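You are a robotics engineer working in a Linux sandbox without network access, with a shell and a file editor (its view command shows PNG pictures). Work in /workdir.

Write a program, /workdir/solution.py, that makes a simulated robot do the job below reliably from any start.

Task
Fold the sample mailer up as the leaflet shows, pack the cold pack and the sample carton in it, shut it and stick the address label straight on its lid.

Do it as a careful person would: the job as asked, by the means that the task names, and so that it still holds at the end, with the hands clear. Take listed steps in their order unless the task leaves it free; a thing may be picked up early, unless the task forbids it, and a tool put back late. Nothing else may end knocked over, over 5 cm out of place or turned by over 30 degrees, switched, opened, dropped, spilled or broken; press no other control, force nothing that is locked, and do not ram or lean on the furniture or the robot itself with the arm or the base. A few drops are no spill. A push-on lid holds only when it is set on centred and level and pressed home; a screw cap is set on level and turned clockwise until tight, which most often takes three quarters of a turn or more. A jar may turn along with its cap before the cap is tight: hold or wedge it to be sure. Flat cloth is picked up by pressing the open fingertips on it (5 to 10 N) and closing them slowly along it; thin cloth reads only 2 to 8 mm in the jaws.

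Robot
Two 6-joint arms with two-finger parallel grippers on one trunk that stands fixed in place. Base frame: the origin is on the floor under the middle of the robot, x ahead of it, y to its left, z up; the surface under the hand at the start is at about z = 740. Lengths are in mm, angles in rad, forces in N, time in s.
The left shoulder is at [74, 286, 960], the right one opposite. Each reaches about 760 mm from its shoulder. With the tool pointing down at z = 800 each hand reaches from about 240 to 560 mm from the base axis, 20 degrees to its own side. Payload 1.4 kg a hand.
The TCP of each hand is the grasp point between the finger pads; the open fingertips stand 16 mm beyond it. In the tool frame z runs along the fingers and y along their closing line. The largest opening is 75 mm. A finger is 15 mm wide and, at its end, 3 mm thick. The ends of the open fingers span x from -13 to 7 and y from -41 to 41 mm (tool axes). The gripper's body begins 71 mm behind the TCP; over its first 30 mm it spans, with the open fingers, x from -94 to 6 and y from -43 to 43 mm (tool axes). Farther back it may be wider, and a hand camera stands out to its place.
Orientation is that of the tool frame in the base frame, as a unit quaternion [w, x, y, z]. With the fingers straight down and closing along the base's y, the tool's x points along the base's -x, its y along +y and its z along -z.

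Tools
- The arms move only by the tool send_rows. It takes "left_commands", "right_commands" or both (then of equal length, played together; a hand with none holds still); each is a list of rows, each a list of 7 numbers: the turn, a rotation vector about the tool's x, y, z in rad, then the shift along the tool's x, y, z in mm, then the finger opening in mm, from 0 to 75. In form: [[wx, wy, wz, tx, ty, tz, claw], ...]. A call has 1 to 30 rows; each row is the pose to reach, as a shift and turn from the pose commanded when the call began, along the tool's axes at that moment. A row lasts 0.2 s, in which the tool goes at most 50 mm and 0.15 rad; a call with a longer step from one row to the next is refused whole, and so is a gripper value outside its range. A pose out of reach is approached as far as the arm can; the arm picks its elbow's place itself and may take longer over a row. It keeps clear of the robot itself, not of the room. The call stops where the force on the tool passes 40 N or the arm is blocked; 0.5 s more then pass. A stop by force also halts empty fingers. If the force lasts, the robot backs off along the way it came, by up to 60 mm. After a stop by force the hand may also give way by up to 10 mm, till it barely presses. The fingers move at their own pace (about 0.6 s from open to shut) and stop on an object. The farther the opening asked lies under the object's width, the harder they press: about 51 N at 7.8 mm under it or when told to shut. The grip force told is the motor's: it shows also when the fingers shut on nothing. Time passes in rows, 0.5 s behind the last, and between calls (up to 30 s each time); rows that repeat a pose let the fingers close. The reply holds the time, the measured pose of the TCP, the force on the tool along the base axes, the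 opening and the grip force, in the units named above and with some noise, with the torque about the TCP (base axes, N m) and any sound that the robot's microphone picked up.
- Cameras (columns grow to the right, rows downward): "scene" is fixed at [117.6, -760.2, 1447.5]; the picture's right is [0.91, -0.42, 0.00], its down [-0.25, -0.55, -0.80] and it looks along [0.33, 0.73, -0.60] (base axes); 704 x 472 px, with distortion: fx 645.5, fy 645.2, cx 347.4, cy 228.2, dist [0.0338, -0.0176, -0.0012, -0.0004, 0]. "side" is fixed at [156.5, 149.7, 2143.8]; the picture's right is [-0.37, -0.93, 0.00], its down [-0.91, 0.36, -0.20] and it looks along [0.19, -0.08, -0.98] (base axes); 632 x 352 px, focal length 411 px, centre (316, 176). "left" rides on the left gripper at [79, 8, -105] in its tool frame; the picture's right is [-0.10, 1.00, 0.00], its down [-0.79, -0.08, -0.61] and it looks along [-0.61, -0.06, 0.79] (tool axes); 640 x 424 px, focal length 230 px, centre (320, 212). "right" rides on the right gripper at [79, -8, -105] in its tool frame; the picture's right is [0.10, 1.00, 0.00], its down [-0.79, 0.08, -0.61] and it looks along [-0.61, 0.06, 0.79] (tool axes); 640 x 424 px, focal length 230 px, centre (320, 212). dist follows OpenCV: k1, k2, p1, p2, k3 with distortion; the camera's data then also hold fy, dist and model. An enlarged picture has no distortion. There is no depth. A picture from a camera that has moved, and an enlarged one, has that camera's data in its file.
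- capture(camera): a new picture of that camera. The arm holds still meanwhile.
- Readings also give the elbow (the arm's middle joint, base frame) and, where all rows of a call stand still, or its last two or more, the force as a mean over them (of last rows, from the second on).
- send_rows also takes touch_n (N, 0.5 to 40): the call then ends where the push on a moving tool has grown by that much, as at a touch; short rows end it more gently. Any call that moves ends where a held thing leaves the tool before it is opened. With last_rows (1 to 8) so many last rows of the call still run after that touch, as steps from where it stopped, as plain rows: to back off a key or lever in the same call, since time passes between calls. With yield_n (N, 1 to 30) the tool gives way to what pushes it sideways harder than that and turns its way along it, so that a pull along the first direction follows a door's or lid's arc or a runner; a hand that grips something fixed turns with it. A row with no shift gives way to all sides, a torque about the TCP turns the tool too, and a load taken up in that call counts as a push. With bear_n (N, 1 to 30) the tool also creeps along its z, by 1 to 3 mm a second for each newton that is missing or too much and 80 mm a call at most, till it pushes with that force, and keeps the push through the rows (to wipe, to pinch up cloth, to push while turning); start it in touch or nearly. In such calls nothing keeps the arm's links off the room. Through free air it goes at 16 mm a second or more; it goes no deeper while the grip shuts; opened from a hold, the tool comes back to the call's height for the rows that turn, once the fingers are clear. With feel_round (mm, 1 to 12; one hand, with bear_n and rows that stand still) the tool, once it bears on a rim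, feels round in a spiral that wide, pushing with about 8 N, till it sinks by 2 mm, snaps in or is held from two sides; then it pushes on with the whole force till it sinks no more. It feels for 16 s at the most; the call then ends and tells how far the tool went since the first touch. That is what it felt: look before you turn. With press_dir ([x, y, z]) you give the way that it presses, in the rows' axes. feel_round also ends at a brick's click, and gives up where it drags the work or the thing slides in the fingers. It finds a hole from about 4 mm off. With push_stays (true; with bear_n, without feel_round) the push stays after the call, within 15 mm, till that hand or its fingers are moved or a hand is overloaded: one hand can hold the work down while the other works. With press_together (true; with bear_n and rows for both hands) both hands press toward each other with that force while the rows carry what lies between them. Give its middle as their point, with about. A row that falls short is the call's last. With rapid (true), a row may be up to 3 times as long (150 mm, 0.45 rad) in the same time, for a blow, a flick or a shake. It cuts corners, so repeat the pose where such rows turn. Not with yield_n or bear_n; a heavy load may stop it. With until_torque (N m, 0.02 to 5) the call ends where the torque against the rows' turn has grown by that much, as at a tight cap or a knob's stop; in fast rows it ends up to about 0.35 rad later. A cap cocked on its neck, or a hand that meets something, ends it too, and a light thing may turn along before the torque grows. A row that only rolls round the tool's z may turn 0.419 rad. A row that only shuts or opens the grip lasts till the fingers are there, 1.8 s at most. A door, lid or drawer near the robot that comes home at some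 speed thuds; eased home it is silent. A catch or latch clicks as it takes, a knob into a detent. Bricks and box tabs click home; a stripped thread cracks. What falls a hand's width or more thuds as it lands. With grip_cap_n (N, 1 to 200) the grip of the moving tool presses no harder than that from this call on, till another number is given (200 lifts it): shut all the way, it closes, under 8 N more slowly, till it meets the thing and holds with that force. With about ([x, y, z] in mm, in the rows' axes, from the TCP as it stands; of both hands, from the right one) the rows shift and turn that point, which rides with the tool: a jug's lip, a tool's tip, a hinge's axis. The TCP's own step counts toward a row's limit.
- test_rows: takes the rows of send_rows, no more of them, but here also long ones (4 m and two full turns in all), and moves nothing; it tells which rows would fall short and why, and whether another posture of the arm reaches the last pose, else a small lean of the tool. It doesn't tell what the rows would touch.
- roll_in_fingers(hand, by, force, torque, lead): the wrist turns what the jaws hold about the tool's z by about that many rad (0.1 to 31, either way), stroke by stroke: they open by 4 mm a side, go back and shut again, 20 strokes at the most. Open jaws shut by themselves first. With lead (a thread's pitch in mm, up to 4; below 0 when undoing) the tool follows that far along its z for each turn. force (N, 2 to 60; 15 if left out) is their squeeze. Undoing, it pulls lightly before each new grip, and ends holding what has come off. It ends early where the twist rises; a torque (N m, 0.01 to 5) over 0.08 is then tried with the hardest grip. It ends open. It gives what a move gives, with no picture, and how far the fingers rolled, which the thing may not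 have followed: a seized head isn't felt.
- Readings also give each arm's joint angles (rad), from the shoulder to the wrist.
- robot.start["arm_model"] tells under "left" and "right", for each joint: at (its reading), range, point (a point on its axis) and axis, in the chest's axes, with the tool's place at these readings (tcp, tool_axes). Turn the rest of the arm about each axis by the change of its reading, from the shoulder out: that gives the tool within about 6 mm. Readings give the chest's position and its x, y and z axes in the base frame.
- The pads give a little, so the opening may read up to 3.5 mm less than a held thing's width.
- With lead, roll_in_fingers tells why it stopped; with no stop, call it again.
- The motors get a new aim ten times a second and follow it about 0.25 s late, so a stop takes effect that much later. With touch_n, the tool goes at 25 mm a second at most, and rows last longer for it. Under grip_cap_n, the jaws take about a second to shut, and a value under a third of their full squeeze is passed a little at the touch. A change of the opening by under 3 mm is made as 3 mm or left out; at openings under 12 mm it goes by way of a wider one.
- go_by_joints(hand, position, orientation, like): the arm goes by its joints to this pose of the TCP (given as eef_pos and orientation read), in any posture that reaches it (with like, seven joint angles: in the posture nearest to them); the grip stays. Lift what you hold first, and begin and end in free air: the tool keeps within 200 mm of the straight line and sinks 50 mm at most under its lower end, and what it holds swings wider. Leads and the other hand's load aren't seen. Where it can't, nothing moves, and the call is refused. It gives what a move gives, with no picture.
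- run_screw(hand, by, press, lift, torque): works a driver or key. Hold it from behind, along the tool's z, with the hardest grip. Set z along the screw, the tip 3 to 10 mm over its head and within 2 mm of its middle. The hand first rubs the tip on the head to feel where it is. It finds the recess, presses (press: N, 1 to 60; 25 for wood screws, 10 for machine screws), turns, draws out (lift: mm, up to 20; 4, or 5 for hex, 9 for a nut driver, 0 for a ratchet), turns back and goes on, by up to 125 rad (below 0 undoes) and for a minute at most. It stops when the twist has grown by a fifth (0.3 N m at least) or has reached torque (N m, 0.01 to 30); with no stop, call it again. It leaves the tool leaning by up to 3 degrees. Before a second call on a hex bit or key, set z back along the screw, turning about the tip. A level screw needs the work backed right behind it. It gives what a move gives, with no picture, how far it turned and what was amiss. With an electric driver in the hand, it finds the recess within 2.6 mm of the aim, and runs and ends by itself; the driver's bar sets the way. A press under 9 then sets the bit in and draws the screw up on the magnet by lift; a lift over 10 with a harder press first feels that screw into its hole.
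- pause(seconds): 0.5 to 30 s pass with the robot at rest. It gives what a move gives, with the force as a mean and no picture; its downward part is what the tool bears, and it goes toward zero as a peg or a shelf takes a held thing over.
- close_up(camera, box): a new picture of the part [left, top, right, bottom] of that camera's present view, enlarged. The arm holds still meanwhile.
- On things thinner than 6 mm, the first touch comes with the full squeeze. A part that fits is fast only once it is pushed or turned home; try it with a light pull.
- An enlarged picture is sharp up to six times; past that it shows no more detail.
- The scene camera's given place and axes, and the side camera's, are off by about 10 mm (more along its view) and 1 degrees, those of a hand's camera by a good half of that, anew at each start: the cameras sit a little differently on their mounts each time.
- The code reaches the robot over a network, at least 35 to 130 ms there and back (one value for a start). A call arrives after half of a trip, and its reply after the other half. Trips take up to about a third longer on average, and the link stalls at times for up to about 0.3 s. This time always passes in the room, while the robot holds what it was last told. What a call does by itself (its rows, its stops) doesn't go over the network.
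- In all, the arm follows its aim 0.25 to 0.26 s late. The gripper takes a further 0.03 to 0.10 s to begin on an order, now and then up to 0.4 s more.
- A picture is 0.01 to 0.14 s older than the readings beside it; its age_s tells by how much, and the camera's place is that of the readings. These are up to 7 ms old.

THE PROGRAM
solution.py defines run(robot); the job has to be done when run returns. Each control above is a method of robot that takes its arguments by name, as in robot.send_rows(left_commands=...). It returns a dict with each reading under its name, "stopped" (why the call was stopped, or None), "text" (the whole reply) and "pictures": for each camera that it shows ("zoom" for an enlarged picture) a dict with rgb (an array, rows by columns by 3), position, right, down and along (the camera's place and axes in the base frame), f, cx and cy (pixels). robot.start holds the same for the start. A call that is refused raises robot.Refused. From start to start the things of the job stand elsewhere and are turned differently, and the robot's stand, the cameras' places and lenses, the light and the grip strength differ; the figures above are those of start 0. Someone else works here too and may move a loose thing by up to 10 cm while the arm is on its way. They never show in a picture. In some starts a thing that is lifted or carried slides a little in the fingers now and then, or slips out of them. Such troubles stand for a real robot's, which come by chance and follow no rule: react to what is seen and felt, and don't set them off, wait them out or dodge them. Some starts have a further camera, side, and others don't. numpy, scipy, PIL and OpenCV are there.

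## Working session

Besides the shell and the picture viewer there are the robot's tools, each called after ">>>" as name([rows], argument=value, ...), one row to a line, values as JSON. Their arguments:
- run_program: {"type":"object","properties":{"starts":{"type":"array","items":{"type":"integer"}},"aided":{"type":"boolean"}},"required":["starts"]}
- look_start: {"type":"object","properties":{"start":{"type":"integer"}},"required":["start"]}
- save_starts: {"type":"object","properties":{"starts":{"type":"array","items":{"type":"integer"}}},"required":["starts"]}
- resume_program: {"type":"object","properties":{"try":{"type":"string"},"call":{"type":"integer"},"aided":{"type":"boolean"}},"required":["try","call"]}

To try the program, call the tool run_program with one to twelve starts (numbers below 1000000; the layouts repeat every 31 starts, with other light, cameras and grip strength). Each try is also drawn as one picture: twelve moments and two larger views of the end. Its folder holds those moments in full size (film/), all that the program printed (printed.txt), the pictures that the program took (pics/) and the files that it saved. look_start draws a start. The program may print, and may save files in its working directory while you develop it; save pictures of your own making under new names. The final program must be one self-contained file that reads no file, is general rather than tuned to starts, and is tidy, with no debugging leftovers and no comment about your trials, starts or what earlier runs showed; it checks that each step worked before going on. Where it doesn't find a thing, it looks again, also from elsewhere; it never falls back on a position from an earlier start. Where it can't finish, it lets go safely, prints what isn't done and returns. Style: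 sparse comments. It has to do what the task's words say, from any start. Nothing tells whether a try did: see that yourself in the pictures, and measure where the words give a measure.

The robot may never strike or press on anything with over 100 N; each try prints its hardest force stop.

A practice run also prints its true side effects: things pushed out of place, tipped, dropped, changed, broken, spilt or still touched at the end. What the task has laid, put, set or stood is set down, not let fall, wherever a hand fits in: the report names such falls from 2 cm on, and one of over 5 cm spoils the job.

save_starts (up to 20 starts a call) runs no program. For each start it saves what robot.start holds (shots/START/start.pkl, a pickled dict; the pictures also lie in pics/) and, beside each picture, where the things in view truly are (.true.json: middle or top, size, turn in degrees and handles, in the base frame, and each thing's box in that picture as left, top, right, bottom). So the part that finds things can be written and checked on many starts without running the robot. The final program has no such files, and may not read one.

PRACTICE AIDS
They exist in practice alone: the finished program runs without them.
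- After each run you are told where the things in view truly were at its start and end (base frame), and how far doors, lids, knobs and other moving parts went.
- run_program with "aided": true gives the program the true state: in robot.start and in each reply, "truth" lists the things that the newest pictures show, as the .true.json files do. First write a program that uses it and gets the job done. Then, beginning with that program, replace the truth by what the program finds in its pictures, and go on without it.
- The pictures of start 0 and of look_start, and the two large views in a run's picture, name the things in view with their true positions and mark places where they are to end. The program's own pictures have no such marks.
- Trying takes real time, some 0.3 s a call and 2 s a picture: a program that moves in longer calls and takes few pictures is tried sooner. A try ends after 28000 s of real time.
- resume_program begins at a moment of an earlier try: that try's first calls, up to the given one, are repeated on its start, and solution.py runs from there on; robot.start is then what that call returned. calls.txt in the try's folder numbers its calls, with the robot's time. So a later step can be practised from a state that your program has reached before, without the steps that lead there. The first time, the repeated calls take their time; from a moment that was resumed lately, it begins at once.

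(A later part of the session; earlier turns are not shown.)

```bash
cd /workdir && ls -la . src dev runs | head -120 && wc -l src/*.py dev/harness.py
```

```text
.:
total 364
drwxr-xr-x  10 agent agent   4096 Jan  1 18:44 .
drwxr-xr-x  22 root  root    4096 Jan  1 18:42 ..
drwxr-xr-x   2 agent agent   4096 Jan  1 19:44 dev
drwxr-xr-x   2 agent agent   4096 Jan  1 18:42 pics
drwxr-xr-x 121 agent agent   4096 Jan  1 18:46 runs
drwxr-xr-x  33 agent agent   4096 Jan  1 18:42 shots
-rw-r--r--   1 agent agent 329638 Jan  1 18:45 solution.py
drwxr-xr-x   2 agent agent   4096 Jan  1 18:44 src
drwxr-xr-x   2 agent agent   4096 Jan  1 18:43 src_old
drwxr-xr-x   3 agent agent   4096 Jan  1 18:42 start0
drwxr-xr-x   5 agent agent   4096 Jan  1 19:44 tmp

dev:
total 436
drwxr-xr-x  2 agent agent  4096 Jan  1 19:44 .
drwxr-xr-x 10 agent agent  4096 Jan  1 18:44 ..
-rw-r--r--  1 agent agent   884 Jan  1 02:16 beam.py
-rw-r--r--  1 agent agent  1957 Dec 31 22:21 bot0.py
-rw-r--r--  1 agent agent   860 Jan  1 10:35 build.py
-rw-r--r--  1 agent agent 56013 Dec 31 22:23 cal16.pkl
-rw-r--r--  1 agent agent  1806 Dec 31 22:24 calfit.py
-rw-r--r--  1 agent agent  2617 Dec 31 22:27 calfit2.py
-rw-r--r--  1 agent agent  1218 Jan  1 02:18 chk.py
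-rw-r--r--  1 agent agent 14301 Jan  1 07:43 common.py
-rw-r--r--  1 agent agent  2746 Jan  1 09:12 dry.py
-rw-r--r--  1 agent agent  2087 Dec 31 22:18 e1.py
-rw-r--r--  1 agent agent   995 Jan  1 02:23 e10.py
-rw-r--r--  1 agent agent  1283 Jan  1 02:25 e11.py
-rw-r--r--  1 agent agent   909 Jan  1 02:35 e12.py
-rw-r--r--  1 agent agent   710 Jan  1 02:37 e13.py
-rw-r--r--  1 agent agent  1596 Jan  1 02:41 e14.py
-rw-r--r--  1 agent agent  1734 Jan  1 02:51 e15.py
-rw-r--r--  1 agent agent  1363 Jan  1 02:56 e16.py
-rw-r--r--  1 agent agent   729 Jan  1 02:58 e17.py
-rw-r--r--  1 agent agent  1165 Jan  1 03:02 e18.py
-rw-r--r--  1 agent agent  2615 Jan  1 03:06 e19.py
-rw-r--r--  1 agent agent  1193 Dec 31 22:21 e2.py
-rw-r--r--  1 agent agent  1758 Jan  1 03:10 e20.py
-rw-r--r--  1 agent agent  2145 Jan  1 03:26 e21.py
-rw-r--r--  1 agent agent  2548 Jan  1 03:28 e22.py
-rw-r--r--  1 agent agent  1114 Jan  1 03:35 e23.py
-rw-r--r--  1 agent agent   689 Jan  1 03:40 e24.py
-rw-r--r--  1 agent agent  1087 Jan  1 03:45 e25.py
-rw-r--r--  1 agent agent   710 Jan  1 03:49 e26.py
-rw-r--r--  1 agent agent   831 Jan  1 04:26 e27.py
-rw-r--r--  1 agent agent  2100 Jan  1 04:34 e28.py
-rw-r--r--  1 agent agent  1265 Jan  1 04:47 e29.py
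-rw-r--r--  1 agent agent  1453 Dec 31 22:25 e3.py
-rw-r--r--  1 agent agent  1187 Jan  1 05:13 e30.py
-rw-r--r--  1 agent agent  1131 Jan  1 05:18 e31.py
-rw-r--r--  1 agent agent   507 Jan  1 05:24 e32.py
-rw-r--r--  1 agent agent   433 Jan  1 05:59 e33.py
-rw-r--r--  1 agent agent   672 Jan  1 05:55 e34.py
-rw-r--r--  1 agent agent  1955 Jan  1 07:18 e35.py
-rw-r--r--  1 agent agent   535 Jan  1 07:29 e36.py
-rw-r--r--  1 agent agent   109 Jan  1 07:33 e37.py
-rw-r--r--  1 agent agent   481 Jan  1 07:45 e38.py
-rw-r--r--  1 agent agent  1061 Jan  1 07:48 e39.py
-rw-r--r--  1 agent agent  1199 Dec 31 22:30 e4.py
-rw-r--r--  1 agent agent  1615 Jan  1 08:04 e40.py
-rw-r--r--  1 agent agent  1233 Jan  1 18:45 e41.py
-rw-r--r--  1 agent agent  2152 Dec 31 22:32 e5.py
-rw-r--r--  1 agent agent  1301 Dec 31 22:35 e6.py
-rw-r--r--  1 agent agent  1400 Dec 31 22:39 e7.py
-rw-r--r--  1 agent agent  1509 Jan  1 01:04 e8.py
-rw-r--r--  1 agent agent  3202 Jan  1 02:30 e9.py
-rw-r--r--  1 agent agent   292 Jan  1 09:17 ed.py
-rw-r--r--  1 agent agent   990 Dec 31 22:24 fr.py
-rw-r--r--  1 agent agent 10011 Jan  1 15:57 harness.py
-rw-r--r--  1 agent agent  6820 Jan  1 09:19 harness_old.py
-rw-r--r--  1 agent agent  1734 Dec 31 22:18 kin.py
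-rw-r--r--  1 agent agent   762 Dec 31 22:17 kin0.py
-rw-r--r--  1 agent agent  1644 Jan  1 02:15 lay.py
-rw-r--r--  1 agent agent   868 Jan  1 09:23 ld.py
-rwxr-xr-x  1 agent agent   398 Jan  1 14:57 lg.sh
-rw-r--r--  1 agent agent  7072 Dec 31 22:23 lib0.py
-rw-r--r--  1 agent agent   675 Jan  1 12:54 lk.py
-rw-r--r--  1 agent agent   661 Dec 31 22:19 mont.py
-rw-r--r--  1 agent agent  3071 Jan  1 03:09 opt.py
-rw-r--r--  1 agent agent  2179 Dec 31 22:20 outline.py
-rw-r--r--  1 agent agent   646 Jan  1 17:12 pinch.py
-rw-r--r--  1 agent agent   834 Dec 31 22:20 rect.py
-rw-r--r--  1 agent agent  1529 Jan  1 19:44 t_choose.py
-rw-r--r--  1 agent agent   611 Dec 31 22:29 t_find.py
-rw-r--r--  1 agent agent  2451 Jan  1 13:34 t_fit.py
-rw-r--r--  1 agent agent  1657 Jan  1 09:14 t_foot.py
-rw-r--r--  1 agent agent   255 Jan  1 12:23 t_fr.py
-rw-r--r--  1 agent agent  1074 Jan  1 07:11 t_items.py
-rw-r--r--  1 agent agent   576 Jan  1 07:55 t_lay.py
-rw-r--r--  1 agent agent  2098 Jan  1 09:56 t_limit.py
-rw-r--r--  1 agent agent  1281 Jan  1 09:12 t_map.py
-rw-r--r--  1 agent agent   349 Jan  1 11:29 t_over.py
-rw-r--r--  1 agent agent  1124 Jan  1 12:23 t_pose.py
-rw-r--r--  1 agent agent  1468 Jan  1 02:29 t_push.py
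-rw-r--r--  1 agent agent   631 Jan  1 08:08 t_rect.py
-rw-r--r--  1 agent agent   521 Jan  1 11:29 t_sight.py
-rw-r--r--  1 agent agent  2225 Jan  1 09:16 t_sites.py
-rw-r--r--  1 agent agent   633 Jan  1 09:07 t_tab.py
-rw-r--r--  1 agent agent   562 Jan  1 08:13 t_things.py
-rw-r--r--  1 agent agent   890 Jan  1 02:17 tri.py
-rw-r--r--  1 agent agent  3381 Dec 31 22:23 vis0.py
-rw-r--r--  1 agent agent   202 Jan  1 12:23 x1.py
-rw-r--r--  1 agent agent  1092 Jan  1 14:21 x2.py

runs:
total 484
drwxr-xr-x 121 agent agent 4096 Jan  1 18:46 .
drwxr-xr-x  10 agent agent 4096 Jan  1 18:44 ..
drwxr-xr-x   3 agent agent 4096 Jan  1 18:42 003_start0
drwxr-xr-x   2 agent agent 4096 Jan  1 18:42 004_start16
drwxr-xr-x   2 agent agent 4096 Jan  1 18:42 005_start16
drwxr-xr-x   2 agent agent 4096 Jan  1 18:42 006_start16
drwxr-xr-x   2 agent agent 4096 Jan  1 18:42 007_start16
drwxr-xr-x   2 agent agent 4096 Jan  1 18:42 008_start16
drwxr-xr-x   2 agent agent 4096 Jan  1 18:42 009_start16
drwxr-xr-x   2 agent agent 4096 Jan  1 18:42 010_start16
drwxr-xr-x   2 agent agent 4096 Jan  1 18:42 011_start16
drwxr-xr-x   2 agent agent 4096 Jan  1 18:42 012_start16
   218 src/a_geom.py
   213 src/b_arm.py
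   269 src/c_vis.py
   109 src/d_cal.py
    72 src/e_box.py
   161 src/e_fit.py
   140 src/f_room.py
    71 src/f_way.py
   283 src/g_bench.py
   261 src/h_setup.py
   345 src/i_fold.py
   128 src/j_pack.py
   113 src/k_shut.py
   119 src/l_label.py
    41 src/m_run.py
   158 dev/harness.py
  2701 total
```

```bash
cd /workdir && cat dev/harness.py dev/build.py
```

```text
# ---- development harness
from scipy.optimize import least_squares
import pickle,base64,zlib,time,sys,io,traceback
np.set_printoptions(precision=1,suppress=True,linewidth=200)
T0=time.time();_print=print;LOGF=open('log.txt','w');NOTES=[]
def print(*a): _print(*a,file=LOGF,flush=True)
def flag(*a): print('!!',*a);NOTES.append('[%d] '%ROBOT.n+' '.join(map(str,a)))
class Counted:
    def __init__(s,robot,n=0): s._r=robot;s.n=n;s.start=robot.start;s.Refused=robot.Refused;s.truth={};s.last={};s.pics=0
    def shot(s,tag):
        s.n+=1;r=s._r.capture(camera='scene');cv2.imwrite(f'{tag}{s.n:03d}.jpg',r['pictures']['scene']['rgb'][:,:,::-1],[1,92])
    def __getattr__(s,k):
        def f(**a):
            s.n+=1;r=getattr(s._r,k)(**a)
            if k in('capture','close_up'):
                s.pics+=1;s.last={t['name'].replace('sample mailer ',''):t for t in r.get('truth') or []};s.truth.update(s.last);RECENT.update(s.last)
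            elif k!='pause': RECENT.clear()
            if r.get('stopped'):
                flag('stop in',stack(),str(r['stopped'])[:110]);s.shot('stop')
            x=[l for l in r['text'].split('\n') if not l.startswith(('left_','right_','chest','t:','left joints','right joints','stopped','stops so far','heard: nothing')) and 'f, cx and cy' not in l and l]
            if x and k in('send_rows','pause','go_by_joints'):
                print('  [%d]'%s.n,stack(1),str(x)[:260],r.get('heard',''))
                if 'reach' in str(x) or 'leant' in str(x): NOTES.append('[%d] %s %s'%(s.n,stack(1),str(x).replace('out of reach, approached as far as the arm can','')[:130]))
            return r
        return f
RECENT={}
def stack(n=2):
    f=sys._getframe();L=[]
    while f:
        if f.f_code.co_name not in('stack','f','follow','do','hold','approach','let_go','carry','travel','lift_off','sweep','repeated','<genexpr>','send','logged','look','fit_mailer','g','sighting','sight_near'): L.append(f.f_code.co_name)
        f=f.f_back
    return '<'.join(L[:n])
class Pk(pickle.Pickler):
    def persistent_id(s,o):
        if isinstance(o,Counted): return 'robot'
        if isinstance(o,type) and o.__name__ in globals() and globals()[o.__name__] is o: return 'cls:'+o.__name__
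def checkpoint(name,b):
    with open(f'ck_{name}.pkl','wb') as f: Pk(f).dump((ROBOT.n,name,b))
    print('CK',name,'call',ROBOT.n,'pics',ROBOT.pics,'%.0fs'%(time.time()-T0))
LONG={'front wall':'front','back wall':'back','lid':'lid','tuck flap':'tuck'}
for _h in HANDS: LONG.update({_h+' front ear':_h+' front ear',_h+' back ear':_h+' back ear',_h+' outer wall':_h+' outer',_h+' wall top':_h+' top',_h+' inner wall':_h+' inner',_h+' lid wing':_h+' wing'})
def short(c): return {'front':'FW','back':'BW','lid':'LID','tuck':'TK'}.get(c) or ''.join(w[0].upper() for w in c.split())
def true_state(t):
    A={LONG[k]:v['now'] for k,v in t.items() if k in LONG};m=t.get('sample mailer')
    if m is None: return None,A
    P=[vec(0,0,0)];Q=[vec(*m['centre'])]
    for k,v in t.items():
        p=LONG.get(k,'')
        if p.endswith('outer'): P.append(vec(PANELS[p][1][0],0,0));Q.append(v['pivot'])
        if p in('front','back'): P.append(vec(0,PANELS[p][1][1],0));Q.append(v['pivot'])
        if p.endswith('inner') and p.replace('inner','outer') in A and p.replace('inner','top') in A: P.append(spot(p,A,PANELS[p][1][0],0));Q.append(v['pivot'])
    P,Q=np.array(P,float),np.array(Q,float)
    x=least_squares(lambda x:np.r_[(tf(flat(*x),P)-Q)[:,:2].ravel(),wrap(x[2]-m['yaw'])],[*m['centre'][:2],m['yaw']]).x
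    return flat(*x),A
def fmt(T): return '(%.0f %.0f %.1f)'%(*T[:2,3],yaw_of(T))
def fmt1(T): return '(%.1f %.1f %.1f)'%(*T[:2,3],yaw_of(T))
def angs(A): return ' '.join(f'{short(c)}{A[c]:.0f}' for c in CREASES if c in A and abs(A[c])>1.5)
def wh(b,h,tag=''): print(' ',tag,h,'goal',b.goal(h)[:3,3],'is',b.tip(h)[:3,3],'F',b.axes(h).T@b.rig.reply[h+'_wrist_force'],'gap',b.rig.arms[h].gap)
def snap(b,tag='',cam='scene',room=60):
    v=b.rig.zoom(cam,np.vstack([mailer_points(b.M,b.angles)+d for d in room*np.vstack([np.eye(3),-np.eye(3)[:2]])]))
    if v: cv2.imwrite(f's{ROBOT.n:03d}_{tag}.jpg',v.rgb[:,:,::-1],[1,92])
    M,A=true_state(RECENT);print('  snap',tag,ROBOT.n,fmt1(inv(b.M)@b.off@M) if M is not None else '',angs(A))
def logged(step,args):
    b=args[0]
    if isinstance(b,Rehearsal): return step(*args)
    name=step.__name__+''.join('_'+a.split()[0] for a in args[1:] if isinstance(a,str))
    if 'hold' not in name: print('>',name,ROBOT.n)
    try: ok=step(*args)
    except Miss as e: flag('miss',name,e);raise
    if not ok: flag('failed',name,'gaps',b.gap('left'),b.gap('right'),angs(b.angles))
    return ok
_fit=fit_mailer
def fit_mailer(views,M0,A0,loose,far=False):
    t=time.time();M,A,share=_fit(views,M0,A0,loose,far);TM,TA=true_state(RECENT);b=BENCH
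    if TM is not None: TM=b.off@TM
    if 'keep' in FLAGS:
        V=[dict(v.__dict__,rgb=cv2.imencode('.png',v.rgb)[1]) for v in views];pickle.dump((V,M0,A0,loose,far,TM,TA,stack(),M,A,share),open(f'look{ROBOT.n:03d}.pkl','wb'))
    bad={c:A[c]-TA[c] for c in TA if abs(A[c]-TA[c])>(5 if c in loose or c in('front','back','lid') else 12)};D=inv(TM)@M if TM is not None else np.eye(4)
    print('  look',ROBOT.n,stack(1),''.join(v.name[:2]+' ' for v in views)+'share %.2f'%share,'moved',fmt1(inv(M0)@M),'err',fmt1(D) if TM is not None else '?','|',angs(TA or A),'| off',' '.join(f'{short(c)}{d:+.0f}' for c,d in bad.items()),'%.1fs'%(time.time()-t))
    if bad or np.linalg.norm(D[:2,3])>3.5 or abs(yaw_of(D))>2 or share<=.52:
        if 'quiet' not in FLAGS: flag('look',stack(1),'%.2f'%share,fmt1(D),' '.join(f'{short(c)}{d:+.0f}' for c,d in bad.items()))
    if 'truth' in FLAGS: return M if TM is None else TM,{**A0,**TA},1
    return M,A,share
_calibrate=calibrate
def calibrate(b,count):
    ok=_calibrate(b,count);M=true_state(RECENT)[0]
    if ok and M is not None: b.off=b.M@inv(M)
    print('calibrated',ok,fmt(b.M),'vs true',fmt1(inv(M)@b.M) if M is not None else '');return ok
_sighting=sighting
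def sighting(view,name,near=None):
    T=_sighting(view,name,near);t=ROBOT.last.get(name)
    if view.name in HANDS and stack(1)!='<listcomp>':
        o='  sight %d %s %s '%(ROBOT.n,stack(1),name)+(fmt(T) if T is not None else 'none')
        if t:
            X=BENCH.off@flat(*t['centre'][:2],t['yaw']);o+=' true %s z%.0f tilt %s'%(fmt(X),t['centre'][2],t.get('tilt'))
        print(o)
    return T
def traced(name,after=None):
    f=globals()[name]
    def g(b,*a):
        if isinstance(b,Rehearsal): return f(b,*a)
        print('>',name,ROBOT.n,*[x for x in a if isinstance(x,(str,int))]);r=f(b,*a)
        if after: print('  ',after(b,*a))
        return r
    globals()[name]=g
traced('push_blank',lambda b:'%s true %s'%(fmt(b.M),ROBOT.last.get('sample mailer',{}).get('centre')))
traced('slide',lambda b,n,m:'%s by %s now %s'%(n,m[:2,3],fmt(b.things[n])))
for _n in('fold_flap','release_flap','peel_label','turn_mailer','seat_tabs'): traced(_n,lambda b,*a:'gaps %s %s'%(b.gap('left'),b.gap('right')))
def run(robot):
    global ROBOT,BENCH
    ROBOT=Counted(robot);k0=0
    if STATE:
        class U(pickle.Unpickler):
            def persistent_load(s,p): return ROBOT if p=='robot' else globals()[p[4:]]
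        ROBOT.n,k0,b=U(io.BytesIO(zlib.decompress(base64.b64decode(STATE)))).load()
    else: b=Bench(ROBOT);b.off=np.eye(4)
    BENCH=b;end='done';b.__dict__.setdefault('stage',0);b.room.__dict__.setdefault('overhang',[])
    for a in b.rig.arms.values(): a.__dict__.setdefault('astray',False)
    try:
        if 'experiment' in globals(): return experiment(b)
        for k,(name,step) in enumerate(STEPS):
            if k0<=k<int(FLAGS.get('stop',99)):
                print('=====',k,name);step(b)
                for v in b.rig.lenses.values(): v.rgb=None
                if k==0: print('leaflet',fmt(b.room.blocks['leaflet'].place@shift(-150,0,0)),'edge',fmt(b.room.edge))
                if k==1: print('sites',*map(fmt,b.sites))
                checkpoint(k+1,b)
        if 'stop' not in FLAGS: withdraw(b)
    except Exception as e:
        end='ENDED in %d %s: %r'%(k if 'k' in locals() else -1,name if 'k' in locals() else '',e);print(traceback.format_exc())
        if not isinstance(e,Trouble): end+=traceback.format_exc()[-500:]
    finally:
        print(end);_print('\n'.join(NOTES[-12:]));_print(end,'calls',ROBOT.n,'pics',ROBOT.pics,'%.0fs'%(time.time()-T0))
_do=Bench.do
def do(b,hand,legs,*a,**k):
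    r=_do(b,hand,legs,*a,**k)
    if not isinstance(b,Rehearsal) and any(x and x in FLAGS.get('trace','').split(',') for x in stack(3).split('<')):
        n=ROBOT.n;v=b.rig.zoom(FLAGS.get('cam','scene'),np.vstack([mailer_points(b.M,b.angles)+d for d in 20*np.vstack([np.eye(3),-np.eye(3)[:2]])]))
        if v: cv2.imwrite(f't{n:03d}.jpg',v.rgb[:,:,::-1],[1,92])
        M,A=true_state(RECENT);arm=b.rig.arms[hand]
        print('   %d %s'%(n,hand[0]),b.goal(hand)[:3,3].round().astype(int),'lag',(b.goal(hand)-b.tip(hand))[:3,3].round().astype(int),'F',b.axes(hand).T@arm.force,'g%.0f'%arm.gap,fmt(inv(b.M)@b.off@M) if M is not None else '',angs(A))
    return r
Bench.do=do
_follow=Rig.follow
def follow(rig,hand,legs,*a,**k):
    r=_follow(rig,hand,legs,*a,**k);b=BENCH;arm=rig.arms[hand]
    if b.M is not None:
        g=b.goal(hand);t=b.tip(hand);q=arm.command;m=np.minimum(q-LOW,HIGH-q)
        print('   m%d %s %s'%(ROBOT.n,stack(1),hand[0]),g[:3,3].round().astype(int),'lag',(g-t)[:3,3].round().astype(int),'F',(b.axes(hand).T@arm.force).round().astype(int),'g%.0f'%arm.gap,'dq',(1000*(q-arm.q)).round().astype(int),'J%d:%.2f'%(m.argmin()+1,m.min()) if m.min()<.1 else '')
    return r
Rig.follow=follow
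def probe(b,*a):
    A={}
    for cam in ('left',*b.rig.mounts):
        if b.rig.zoom(cam,tf(b.M,[(-110,-70,30),(-60,70,30)])): A.update(true_state(RECENT)[1])
    return 'probe '+' '.join(f'{short(c)}={A[c]:.0f}' for c in ('front','back','left front ear','left back ear') if c in A)
traced('fold_ears',probe);STEPS[4]=(STEPS[4][0],fold_ears)
import sys,glob,base64,zlib
# build.py                      -> the plain program
# build.py dev [flags] [ck.pkl] [extra.py] -> with the development overlay
s=''.join(open(f).read() for f in sorted(glob.glob('/workdir/src/?_*.py')))
if len(sys.argv)>1:
    a=sys.argv[2:];ck=[x for x in a if x.endswith('.pkl')];ex=[x for x in a if x.endswith('.py')]
    s=s.replace("if step(*args):","if logged(step, args):")
    s=s.replace("agreed = misfit <","print('misfit %.2f sights'%misfit,len(self.sights));agreed = misfit <")
    s+='\nFLAGS=%r\n'%dict((x+'=1').split('=')[:2] for x in a if x not in ck+ex)
    s+='STATE=%r\n'%(base64.b64encode(zlib.compress(open(ck[0],'rb').read())).decode() if ck else None)
    s+=open('/workdir/dev/harness.py').read()+''.join(open(x).read() for x in ex)
compile(s,'solution.py','exec');open('/workdir/solution.py','w').write(s)
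```

```bash
cd /workdir && cat src/a_geom.py src/b_arm.py
```

```text
"""Folds the sample mailer, packs it, shuts it and sticks the address label on its lid."""
import contextlib
import functools
import re

import cv2
import numpy as np
from scipy.sparse.csgraph import dijkstra
from scipy.spatial.transform import Rotation

HANDS = ("left", "right")
SIDE = {"left": 1, "right": -1}
TABLE = 740.0
CARD = 2.7
UP = np.array([0.0, 0.0, 1.0])


class Trouble(Exception):
    """A step that could not be done."""


class Miss(Trouble):
    """A try that went wrong and has left the hand free for another."""


# ---------------------------------------------------------------- geometry

def vec(*v):
    return np.array(v, float)


def unit(v):
    return np.asarray(v, float) / np.linalg.norm(v)


def rot(v):
    return cv2.Rodrigues(np.asarray(v, float))[0]


def rotvec(R):
    return Rotation.from_matrix(R).as_rotvec()


def rx(deg):
    return rot([np.radians(deg), 0, 0])


def ry(deg):
    return rot([0, np.radians(deg), 0])


def rz(deg):
    return rot([0, 0, np.radians(deg)])


def pose(R=np.eye(3), p=(0, 0, 0)):
    T = np.eye(4)
    T[:3, :3], T[:3, 3] = R, p
    return T


def shift(*p):
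    return pose(p=p)


def twist(v):
    return pose(rot(v[:3]), v[3:6])


def inv(T):
    return pose(T[:3, :3].T, -T[:3, :3].T @ T[:3, 3])


def tf(T, X):
    return np.asarray(X, float) @ T[:3, :3].T + T[:3, 3]


def flat(x, y, yaw, z=TABLE):
    return pose(rz(yaw), (x, y, z))


def about(point, R):
    return shift(*point) @ pose(R) @ shift(*-vec(*point))


def raised(T, height):
    return shift(0, 0, height) @ T


def backed(T, distance):
    return T @ shift(0, 0, -distance)


def yaw_of(T):
    return np.degrees(np.arctan2(T[1, 0], T[0, 0]))


def wrap(deg, period=360):
    return (deg + period / 2) % period - period / 2


def between(A, B, s):
    return pose(A[:3, :3] @ rot(s * rotvec(A[:3, :3].T @ B[:3, :3])), A[:3, 3] + s * (B[:3, 3] - A[:3, 3]))


def apart(A, B):
    return np.linalg.norm(B[:3, 3] - A[:3, 3]), np.linalg.norm(rotvec(A[:3, :3].T @ B[:3, :3]))


def best(options):
    """The option with the highest score, which comes first in it."""
    return max(options, key=lambda option: option[0])


def line(A, B, step, turn=0.11):
    d, a = apart(A, B)
    n = max(1, int(np.ceil(max(d / step, a / turn))))
    return [between(A, B, (i + 1) / n) for i in range(n)]


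# ---------------------------------------------------------------- arm kinematics
# Poses are those of the tip frame: tool axes, origin between the ends of the fingers.

LOW = vec(-2.583, -1.536, 0.035, -1.536, 0.035, -2.059)
HIGH = vec(3.019, 2.059, 3.054, 1.536, 3.107, 2.059)
Q0 = vec(0, 0, np.pi / 2, np.pi / 2, np.pi / 2, 0)
JOINTS = np.array([[0, 0, 0], [20, 0, 0], [20, 0, 264], [265, 0, 324], [265, 0, 250], [265, 0, 214.7]], float)
MASSES = ((1, 1.47, (20, 0, 132)), (2, 0.98, (140, 0, 318)), (3, 0.47, (295, 0, 272)),
          (4, 0.40, (265, 0, 245)), (5, 0.65, (265, 0, 170)))
DOWN = np.diag([-1.0, 1.0, -1.0])
TIP = shift(0, 0, 16)
STIFFNESS = vec(80, 80, 80, 10, 10, 10)


def shoulder(hand):
    return vec(60, 300 * SIDE[hand], 960)


def links(hand, q):
    """The links' displacements from the reference posture, and the joints' points and axes."""
    s = SIDE[hand]
    axes = np.array([[0, 0, -s], [0, 1, 0], [0, 1, 0], [0, 1, 0], [s, 0, 0], [0, 0, s]], float)
    T, frames, points, dirs = pose(p=shoulder(hand)), [], [], []
    for P, axis, angle in zip(JOINTS, axes, q - Q0):
        points.append(tf(T, P))
        dirs.append(T[:3, :3] @ axis)
        R = rot(axis * angle)
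        T = T @ pose(R, P - R @ P)
        frames.append(T)
    return frames, np.array(points), np.array(dirs)


def forward(hand, q):
    return links(hand, q)[0][-1] @ pose(DOWN, (221, 0, 67.7))


def inverse(hand, T):
    s, R = SIDE[hand], T[:3, :3]
    W = T[:3, 3] - 44 * R[:, 0] - 182.3 * R[:, 2] - shoulder(hand)
    azimuth = np.arctan2(W[1], W[0])
    L = rot([0, 0, -azimuth]) @ R @ DOWN
    pitch, lean, roll = np.arctan2(L[0, 2], L[2, 2]), -np.arcsin(np.clip(L[1, 2], -1, 1)), np.arctan2(L[1, 0], L[1, 1])
    r, z = np.hypot(W[0], W[1]) - 20 + 74 * np.sin(pitch), W[2] + 74 * np.cos(pitch)
    upper, lower = 264, np.hypot(245, 60)
    cosine = (r * r + z * z - upper ** 2 - lower ** 2) / (2 * upper * lower)
    if abs(cosine) > 1:
        return None
    bend = np.arccos(cosine)
    q2 = np.arctan2(r, z) - np.arctan2(lower * np.sin(bend), upper + lower * np.cos(bend))
    q3 = bend - np.arctan2(245, 60)
    return vec(-s * azimuth, q2, q3, pitch - q2 - q3, s * lean, s * roll) + Q0


def margin(hand, T):
    """How far, in rad, the joints stay from their ends at this pose; 100 mm of spare reach count as one."""
    q = inverse(hand, T)
    return -1.0 if q is None else min((q - LOW).min(), (HIGH - q).min(), 5.13 - 5.16 * np.cos((q[2] - 0.24) / 2))


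def posture(hand, T):
    """The joint angles for a pose. Where the arm is a little too short for it, the hand leans about its tip."""
    axis = unit(np.cross(T[:3, :3] @ (44, 0, 256), T[:3, 3] - shoulder(hand)))
    for lean in np.arange(0, 0.3, 0.005):
        q = inverse(hand, pose(rot(lean * axis) @ T[:3, :3], T[:3, 3]))
        if q is not None and q[2] > 0.48:
            return q
    raise Trouble(f"the {hand} hand does not reach {T[:3, 3].round()}")


def swing(hand, A, B):
    """The poses from A to B with all joints turning evenly."""
    a, b = posture(hand, A), posture(hand, B)
    n = int(max(abs(b - a).max() / 0.11, apart(A, B)[0] / 40)) + 1
    return [forward(hand, a + (b - a) * (i + 1) / n) for i in range(n)]


def gravity(hand, q):
    frames, points, dirs = links(hand, q)
    torque = np.zeros(6)
    for k, mass, centre in MASSES:
        arm = tf(frames[k], centre) - points[:k + 1]
        torque[:k + 1] += 9.81e-3 * mass * (arm[:, 0] * dirs[:k + 1, 1] - arm[:, 1] * dirs[:k + 1, 0])
    return torque


def jacobian(hand, q):
    """Metres of tip travel per rad, one row a joint."""
    frames, points, dirs = links(hand, q)
    return np.cross(dirs, tf(frames[-1], (221, 0, 67.7)) - points) / 1000


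def camera_mount(hand):
    s = SIDE[hand]
    z = unit([-0.6103, -0.0593 * s, 0.79])
    x = vec(-0.0973 * s, 0.9953, 0)
    x = unit(x - z * (x @ z))
    return pose(np.stack([x, np.cross(z, x), z], 1) @ rx(0.08), (79.1, 7.6 * s, -121.1))


# ---------------------------------------------------------------- motion

FLEX = np.radians([0, 0.05, 0.1, 0.38, 0.6, 0])
LASH = np.radians([0.175, 0.11, 0.03, 0.095, 0.125, 0.12])


class Arm:
    """One arm: its calibration, and commands that lead the joints by their friction."""

    def __init__(self, hand):
        self.hand = hand
        self.offsets = np.zeros(6)
        self.base = np.eye(4)
        self.mount = camera_mount(hand)
        self.friction = np.ones(6)
        self.bias = vec(0, -4, 2, 0, 0, 0) / 1000
        self.sense = np.zeros(6)
        self.claw, self.astray = 75.0, False
        self.q = self.aim = self.command = self.goal = None
        self.force = np.zeros(3)
        self.gap = 75.0

    def band(self, q):
        return self.friction * vec(7, 3 + 2.2 * abs(gravity(self.hand, q)[1]), 13, 15, 14.5, 15.5) / 1000

    def error(self, q, sense):
        return self.offsets + FLEX * gravity(self.hand, q) - LASH * sense

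    def true(self, q=None):
        q = self.q if q is None else q
        return self.base @ forward(self.hand, q + self.error(q, self.sense))

    def solids(self):
        """Boxes round the fingers, the gripper, its camera and the links."""
        q, half = self.q + self.error(self.q, self.sense), self.gap / 2
        T, frames = self.true(), [self.base @ F for F in links(self.hand, q)[0]]
        fingers = [solid(T, (back, s * (half - 1), -far), (8, s * (half + thick), -near)) for s in (-1, 1)
                   for back, thick, near, far in ((-14, 8, -1, 18), (-28, 14, 18, 42), (-62, 22, 42, 87))]
        return fingers + [
            solid(T, (-94, -52, -125), (6, 52, -80)), solid(T, (-80, -36, -230), (-8, 36, -125)),
            solid(T, (6, -22, -138), (96, 22, -108)), solid(frames[3], (230, -38, 220), (325, 38, 360)),
            solid(frames[2], (-20, -38, 240), (290, 38, 360)), solid(frames[1], (-25, -45, -40), (65, 45, 290))]

    def solve(self, T):
        q = posture(self.hand, inv(self.base) @ T)
        return q - self.error(q, 0)

    def lead(self, T, force):
        """The joint command that brings the tip to T and makes it push with the force."""
        q = self.solve(T)
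        step = q + LASH * self.sense - self.aim
        self.sense = np.where(step * self.sense < -0.0015, -self.sense, np.where(self.sense == 0, np.sign(step), self.sense))
        q = q + LASH * self.sense
        self.aim = np.where((q - self.aim) * self.sense > 0, q, self.aim)
        self.goal, self.force = T, force
        push = jacobian(self.hand, q) @ force / STIFFNESS
        return np.clip(q + self.band(q) * self.sense + self.bias + push, LOW + 0.005, HIGH - 0.005)

    def learn(self, travel):
        """Refines the friction of the joints that have just run freely."""
        lag = self.command - self.q
        wrong = lag - self.band(self.q) * self.sense - self.bias
        ran = (travel * self.sense > 0.02) & (abs(wrong) < 0.02)
        self.friction += np.where(ran, 0.15 * wrong * self.sense * self.friction / self.band(self.q), 0)
        self.bias += np.where(ran, 0.15 * wrong, 0)


class Rig:
    """Both arms and the cameras."""

    def __init__(self, robot):
        self.robot = robot
        self.arms = {hand: Arm(hand) for hand in HANDS}
        self.mounts = {name: np.eye(4) for name in robot.start["pictures"] if name not in HANDS}
        self.gains = {name: grey_gains(picture["rgb"]) for name, picture in robot.start["pictures"].items()}
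        self.heard = ""
        self.take(robot.start)
        for hand, arm in self.arms.items():
            arm.aim = arm.command = arm.q
            arm.goal = arm.true()
        self.lenses = {name: View(picture, name, self) for name, picture in robot.start["pictures"].items()}

    def take(self, reply):
        self.reply = reply
        self.heard += "".join(row for row in reply["text"].splitlines() if row.startswith("heard"))
        for hand, arm in self.arms.items():
            arm.q = np.delete(reply[hand + "_joint angles"], 2)
            arm.gap = reply[hand + "_finger_gap"]

    def tip(self, hand):
        return self.arms[hand].true()

    def shortfall(self, hand):
        """The force that would still be needed to bring the tip to its goal."""
        arm = self.arms[hand]
        J = jacobian(hand, arm.q)
        give = 1000 * J.T @ (J / STIFFNESS[:, None])
        return np.linalg.solve(give + 1.5 * np.eye(3), (arm.goal - arm.true())[:3, 3])

    def jump(self, hand, T):
        """Goes by the joints; this also tells the commanded pose anew."""
        arm = self.arms[hand]
        q = arm.solve(T)
        tcp = forward(hand, q) @ inv(TIP)
        self.take(self.robot.go_by_joints(
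            hand=hand, position=tcp[:3, 3].tolist(), like=np.insert(q, 2, 0).tolist(),
            orientation=np.roll(Rotation.from_matrix(tcp[:3, :3]).as_quat(), 1).tolist()))
        arm.command, arm.aim, arm.goal, arm.force = q, arm.q, T, np.zeros(3)
        arm.sense, arm.astray = np.sign(q - arm.q), False

    def send(self, commands, **options):
        """Plays joint commands, each with an opening, as rows of both hands together."""
        count = max(len(c) for c in commands.values())
        last = {hand: (self.arms[hand].command, self.arms[hand].claw) for hand in commands}
        steps = []
        for i in range(count):
            now = {hand: c[min(i, len(c) - 1)] for hand, c in commands.items()}
            spans = [apart(forward(h, last[h][0]) @ inv(TIP), forward(h, now[h][0]) @ inv(TIP)) for h in now]
            n = int(max(max(d / 46, a / 0.138) for d, a in spans)) + 1
            for k in range(1, n + 1):
                steps.append({h: (last[h][0] + (now[h][0] - last[h][0]) * k / n, now[h][1]) for h in now})
            last = now
        for i in range(0, len(steps), 30):
            chunk, rows = steps[i:i + 30], {}
            for hand in commands:
                origin = TIP @ inv(forward(hand, self.arms[hand].command))
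                moves = [(origin @ forward(hand, s[hand][0]) @ inv(TIP), s[hand][1]) for s in chunk]
                rows[hand + "_commands"] = [[*rotvec(D[:3, :3]).tolist(), *D[:3, 3].tolist(), float(c)] for D, c in moves]
            self.take(self.robot.send_rows(**rows, **options))
            for hand in commands:
                self.arms[hand].command, self.arms[hand].claw = chunk[-1][hand]
            if self.reply["stopped"]:
                return self.recover(steps[i:])
            short = [self.arms[hand] for hand in commands if f"{hand} hand out of reach" in self.reply["text"]]
            for arm in short:
                arm.command, arm.aim, arm.goal, arm.astray = arm.q + arm.band(arm.q) * arm.sense + arm.bias, arm.q, arm.true(), True
            if short:
                return False
        return True

    def recover(self, steps):
        """After a stop both arms are told where they are. The steps go on if only a thing has left the fingers."""
        slip = re.search(r"row (\d+).*left the tool", self.reply["stopped"])
        rest = steps[min(int(slip[1]), len(steps) - 1):] if slip else [{}]
        commands = {hand: [step.get(hand, (arm.command, arm.claw)) for step in rest] for hand, arm in self.arms.items()}
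        for hand, arm in self.arms.items():
            arm.command, arm.astray = arm.q, True
            if not slip and hand in steps[0]:
                arm.aim, arm.goal = arm.q, arm.true()
        return bool(slip) and self.send(commands)

    def follow(self, hand, legs, free=False, brace=None, **options):
        """Moves the hand through legs made by to(); the hand named as brace pushes back."""
        arm, rows, pushes = self.arms[hand], [], []
        arm.aim, claw = arm.q if free else arm.aim, arm.claw
        for T, step, force, opening, hold in legs:
            T = arm.goal if T is None else T
            claw, begin = claw if opening is None else opening, arm.force
            poses = line(arm.goal, T, step, min(0.11, 0.02 + 0.006 * step)) if step else swing(hand, arm.goal, T)
            poses = poses if len(poses) > 1 or np.linalg.norm(force - begin) < 4 else poses * 2
            for i, P in enumerate(poses):
                rows.append((arm.lead(P, begin + (force - begin) * (i + 1) / len(poses)), claw))
                pushes.append(arm.force)
            rows += rows[-1:] * hold
            pushes += pushes[-1:] * hold
        commands = {hand: rows}
        if brace:
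            holder = self.arms[brace]
            commands[brace] = [(holder.lead(holder.goal, vec(*(-0.55 * push[:2]), holder.force[2])), holder.claw) for push in pushes]
        done = self.send(commands, **options)
        if done and free:
            arm.learn(rows[-1][0] - rows[max(0, len(rows) - 4)][0])
        return done

    def settle(self, hand, within=1.0):
        """Takes out what is left of the error in free air."""
        arm = self.arms[hand]
        for _ in range(3):
            if np.linalg.norm(arm.true()[:3, 3] - arm.goal[:3, 3]) < within:
                break
            left = arm.solve(arm.goal) + LASH * arm.sense - arm.q
            turn = (left * arm.sense < 0) & (abs(left) > 0.002)
            arm.sense = np.where(turn, -arm.sense, arm.sense)
            arm.aim = arm.solve(arm.goal) + LASH * arm.sense
            turned = arm.aim + 0.9 * arm.band(arm.q) * arm.sense + arm.bias
            self.send({hand: [(np.where(turn, turned, arm.command + np.clip(left, -0.02, 0.02)), arm.claw)] * 2})

    def wait(self, seconds):
        self.take(self.robot.pause(seconds=seconds))

    def look(self, camera):
        return View(self.robot.capture(camera=camera)["pictures"][camera], camera, self)

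    def zoom(self, camera, points):
        """An enlarged picture that takes in the points, or None where the camera does not face them."""
        lens = self.lenses[camera]
        place = self.tip(camera) @ self.arms[camera].mount if camera in HANDS else self.mounts[camera] @ lens.told
        X = tf(inv(place), points)
        uv, size = lens.pixels(X), vec(*lens.size)
        if np.mean((X[:, 2] > 20) & lens.inside(uv)) < 0.2:
            return None
        low, high = np.clip(uv.min(0), 0, size), np.clip(uv.max(0), 0, size)
        half = size * np.clip(((high - low) / size).max(), 0.2, 1) / 2
        middle = np.clip((low + high) / 2, half, size - half)
        box = np.r_[middle - half, middle + half].round().astype(int).tolist()
        return View(self.robot.close_up(camera=camera, box=box)["pictures"]["zoom"], camera, self)


def to(T=None, step=30, force=(0, 0, 0), claw=None, hold=0):
    """A leg of a path: its end, mm a row (0: by the joints), the push at its end, the opening, rows of rest."""
    return T, step, vec(*force), claw, hold
```

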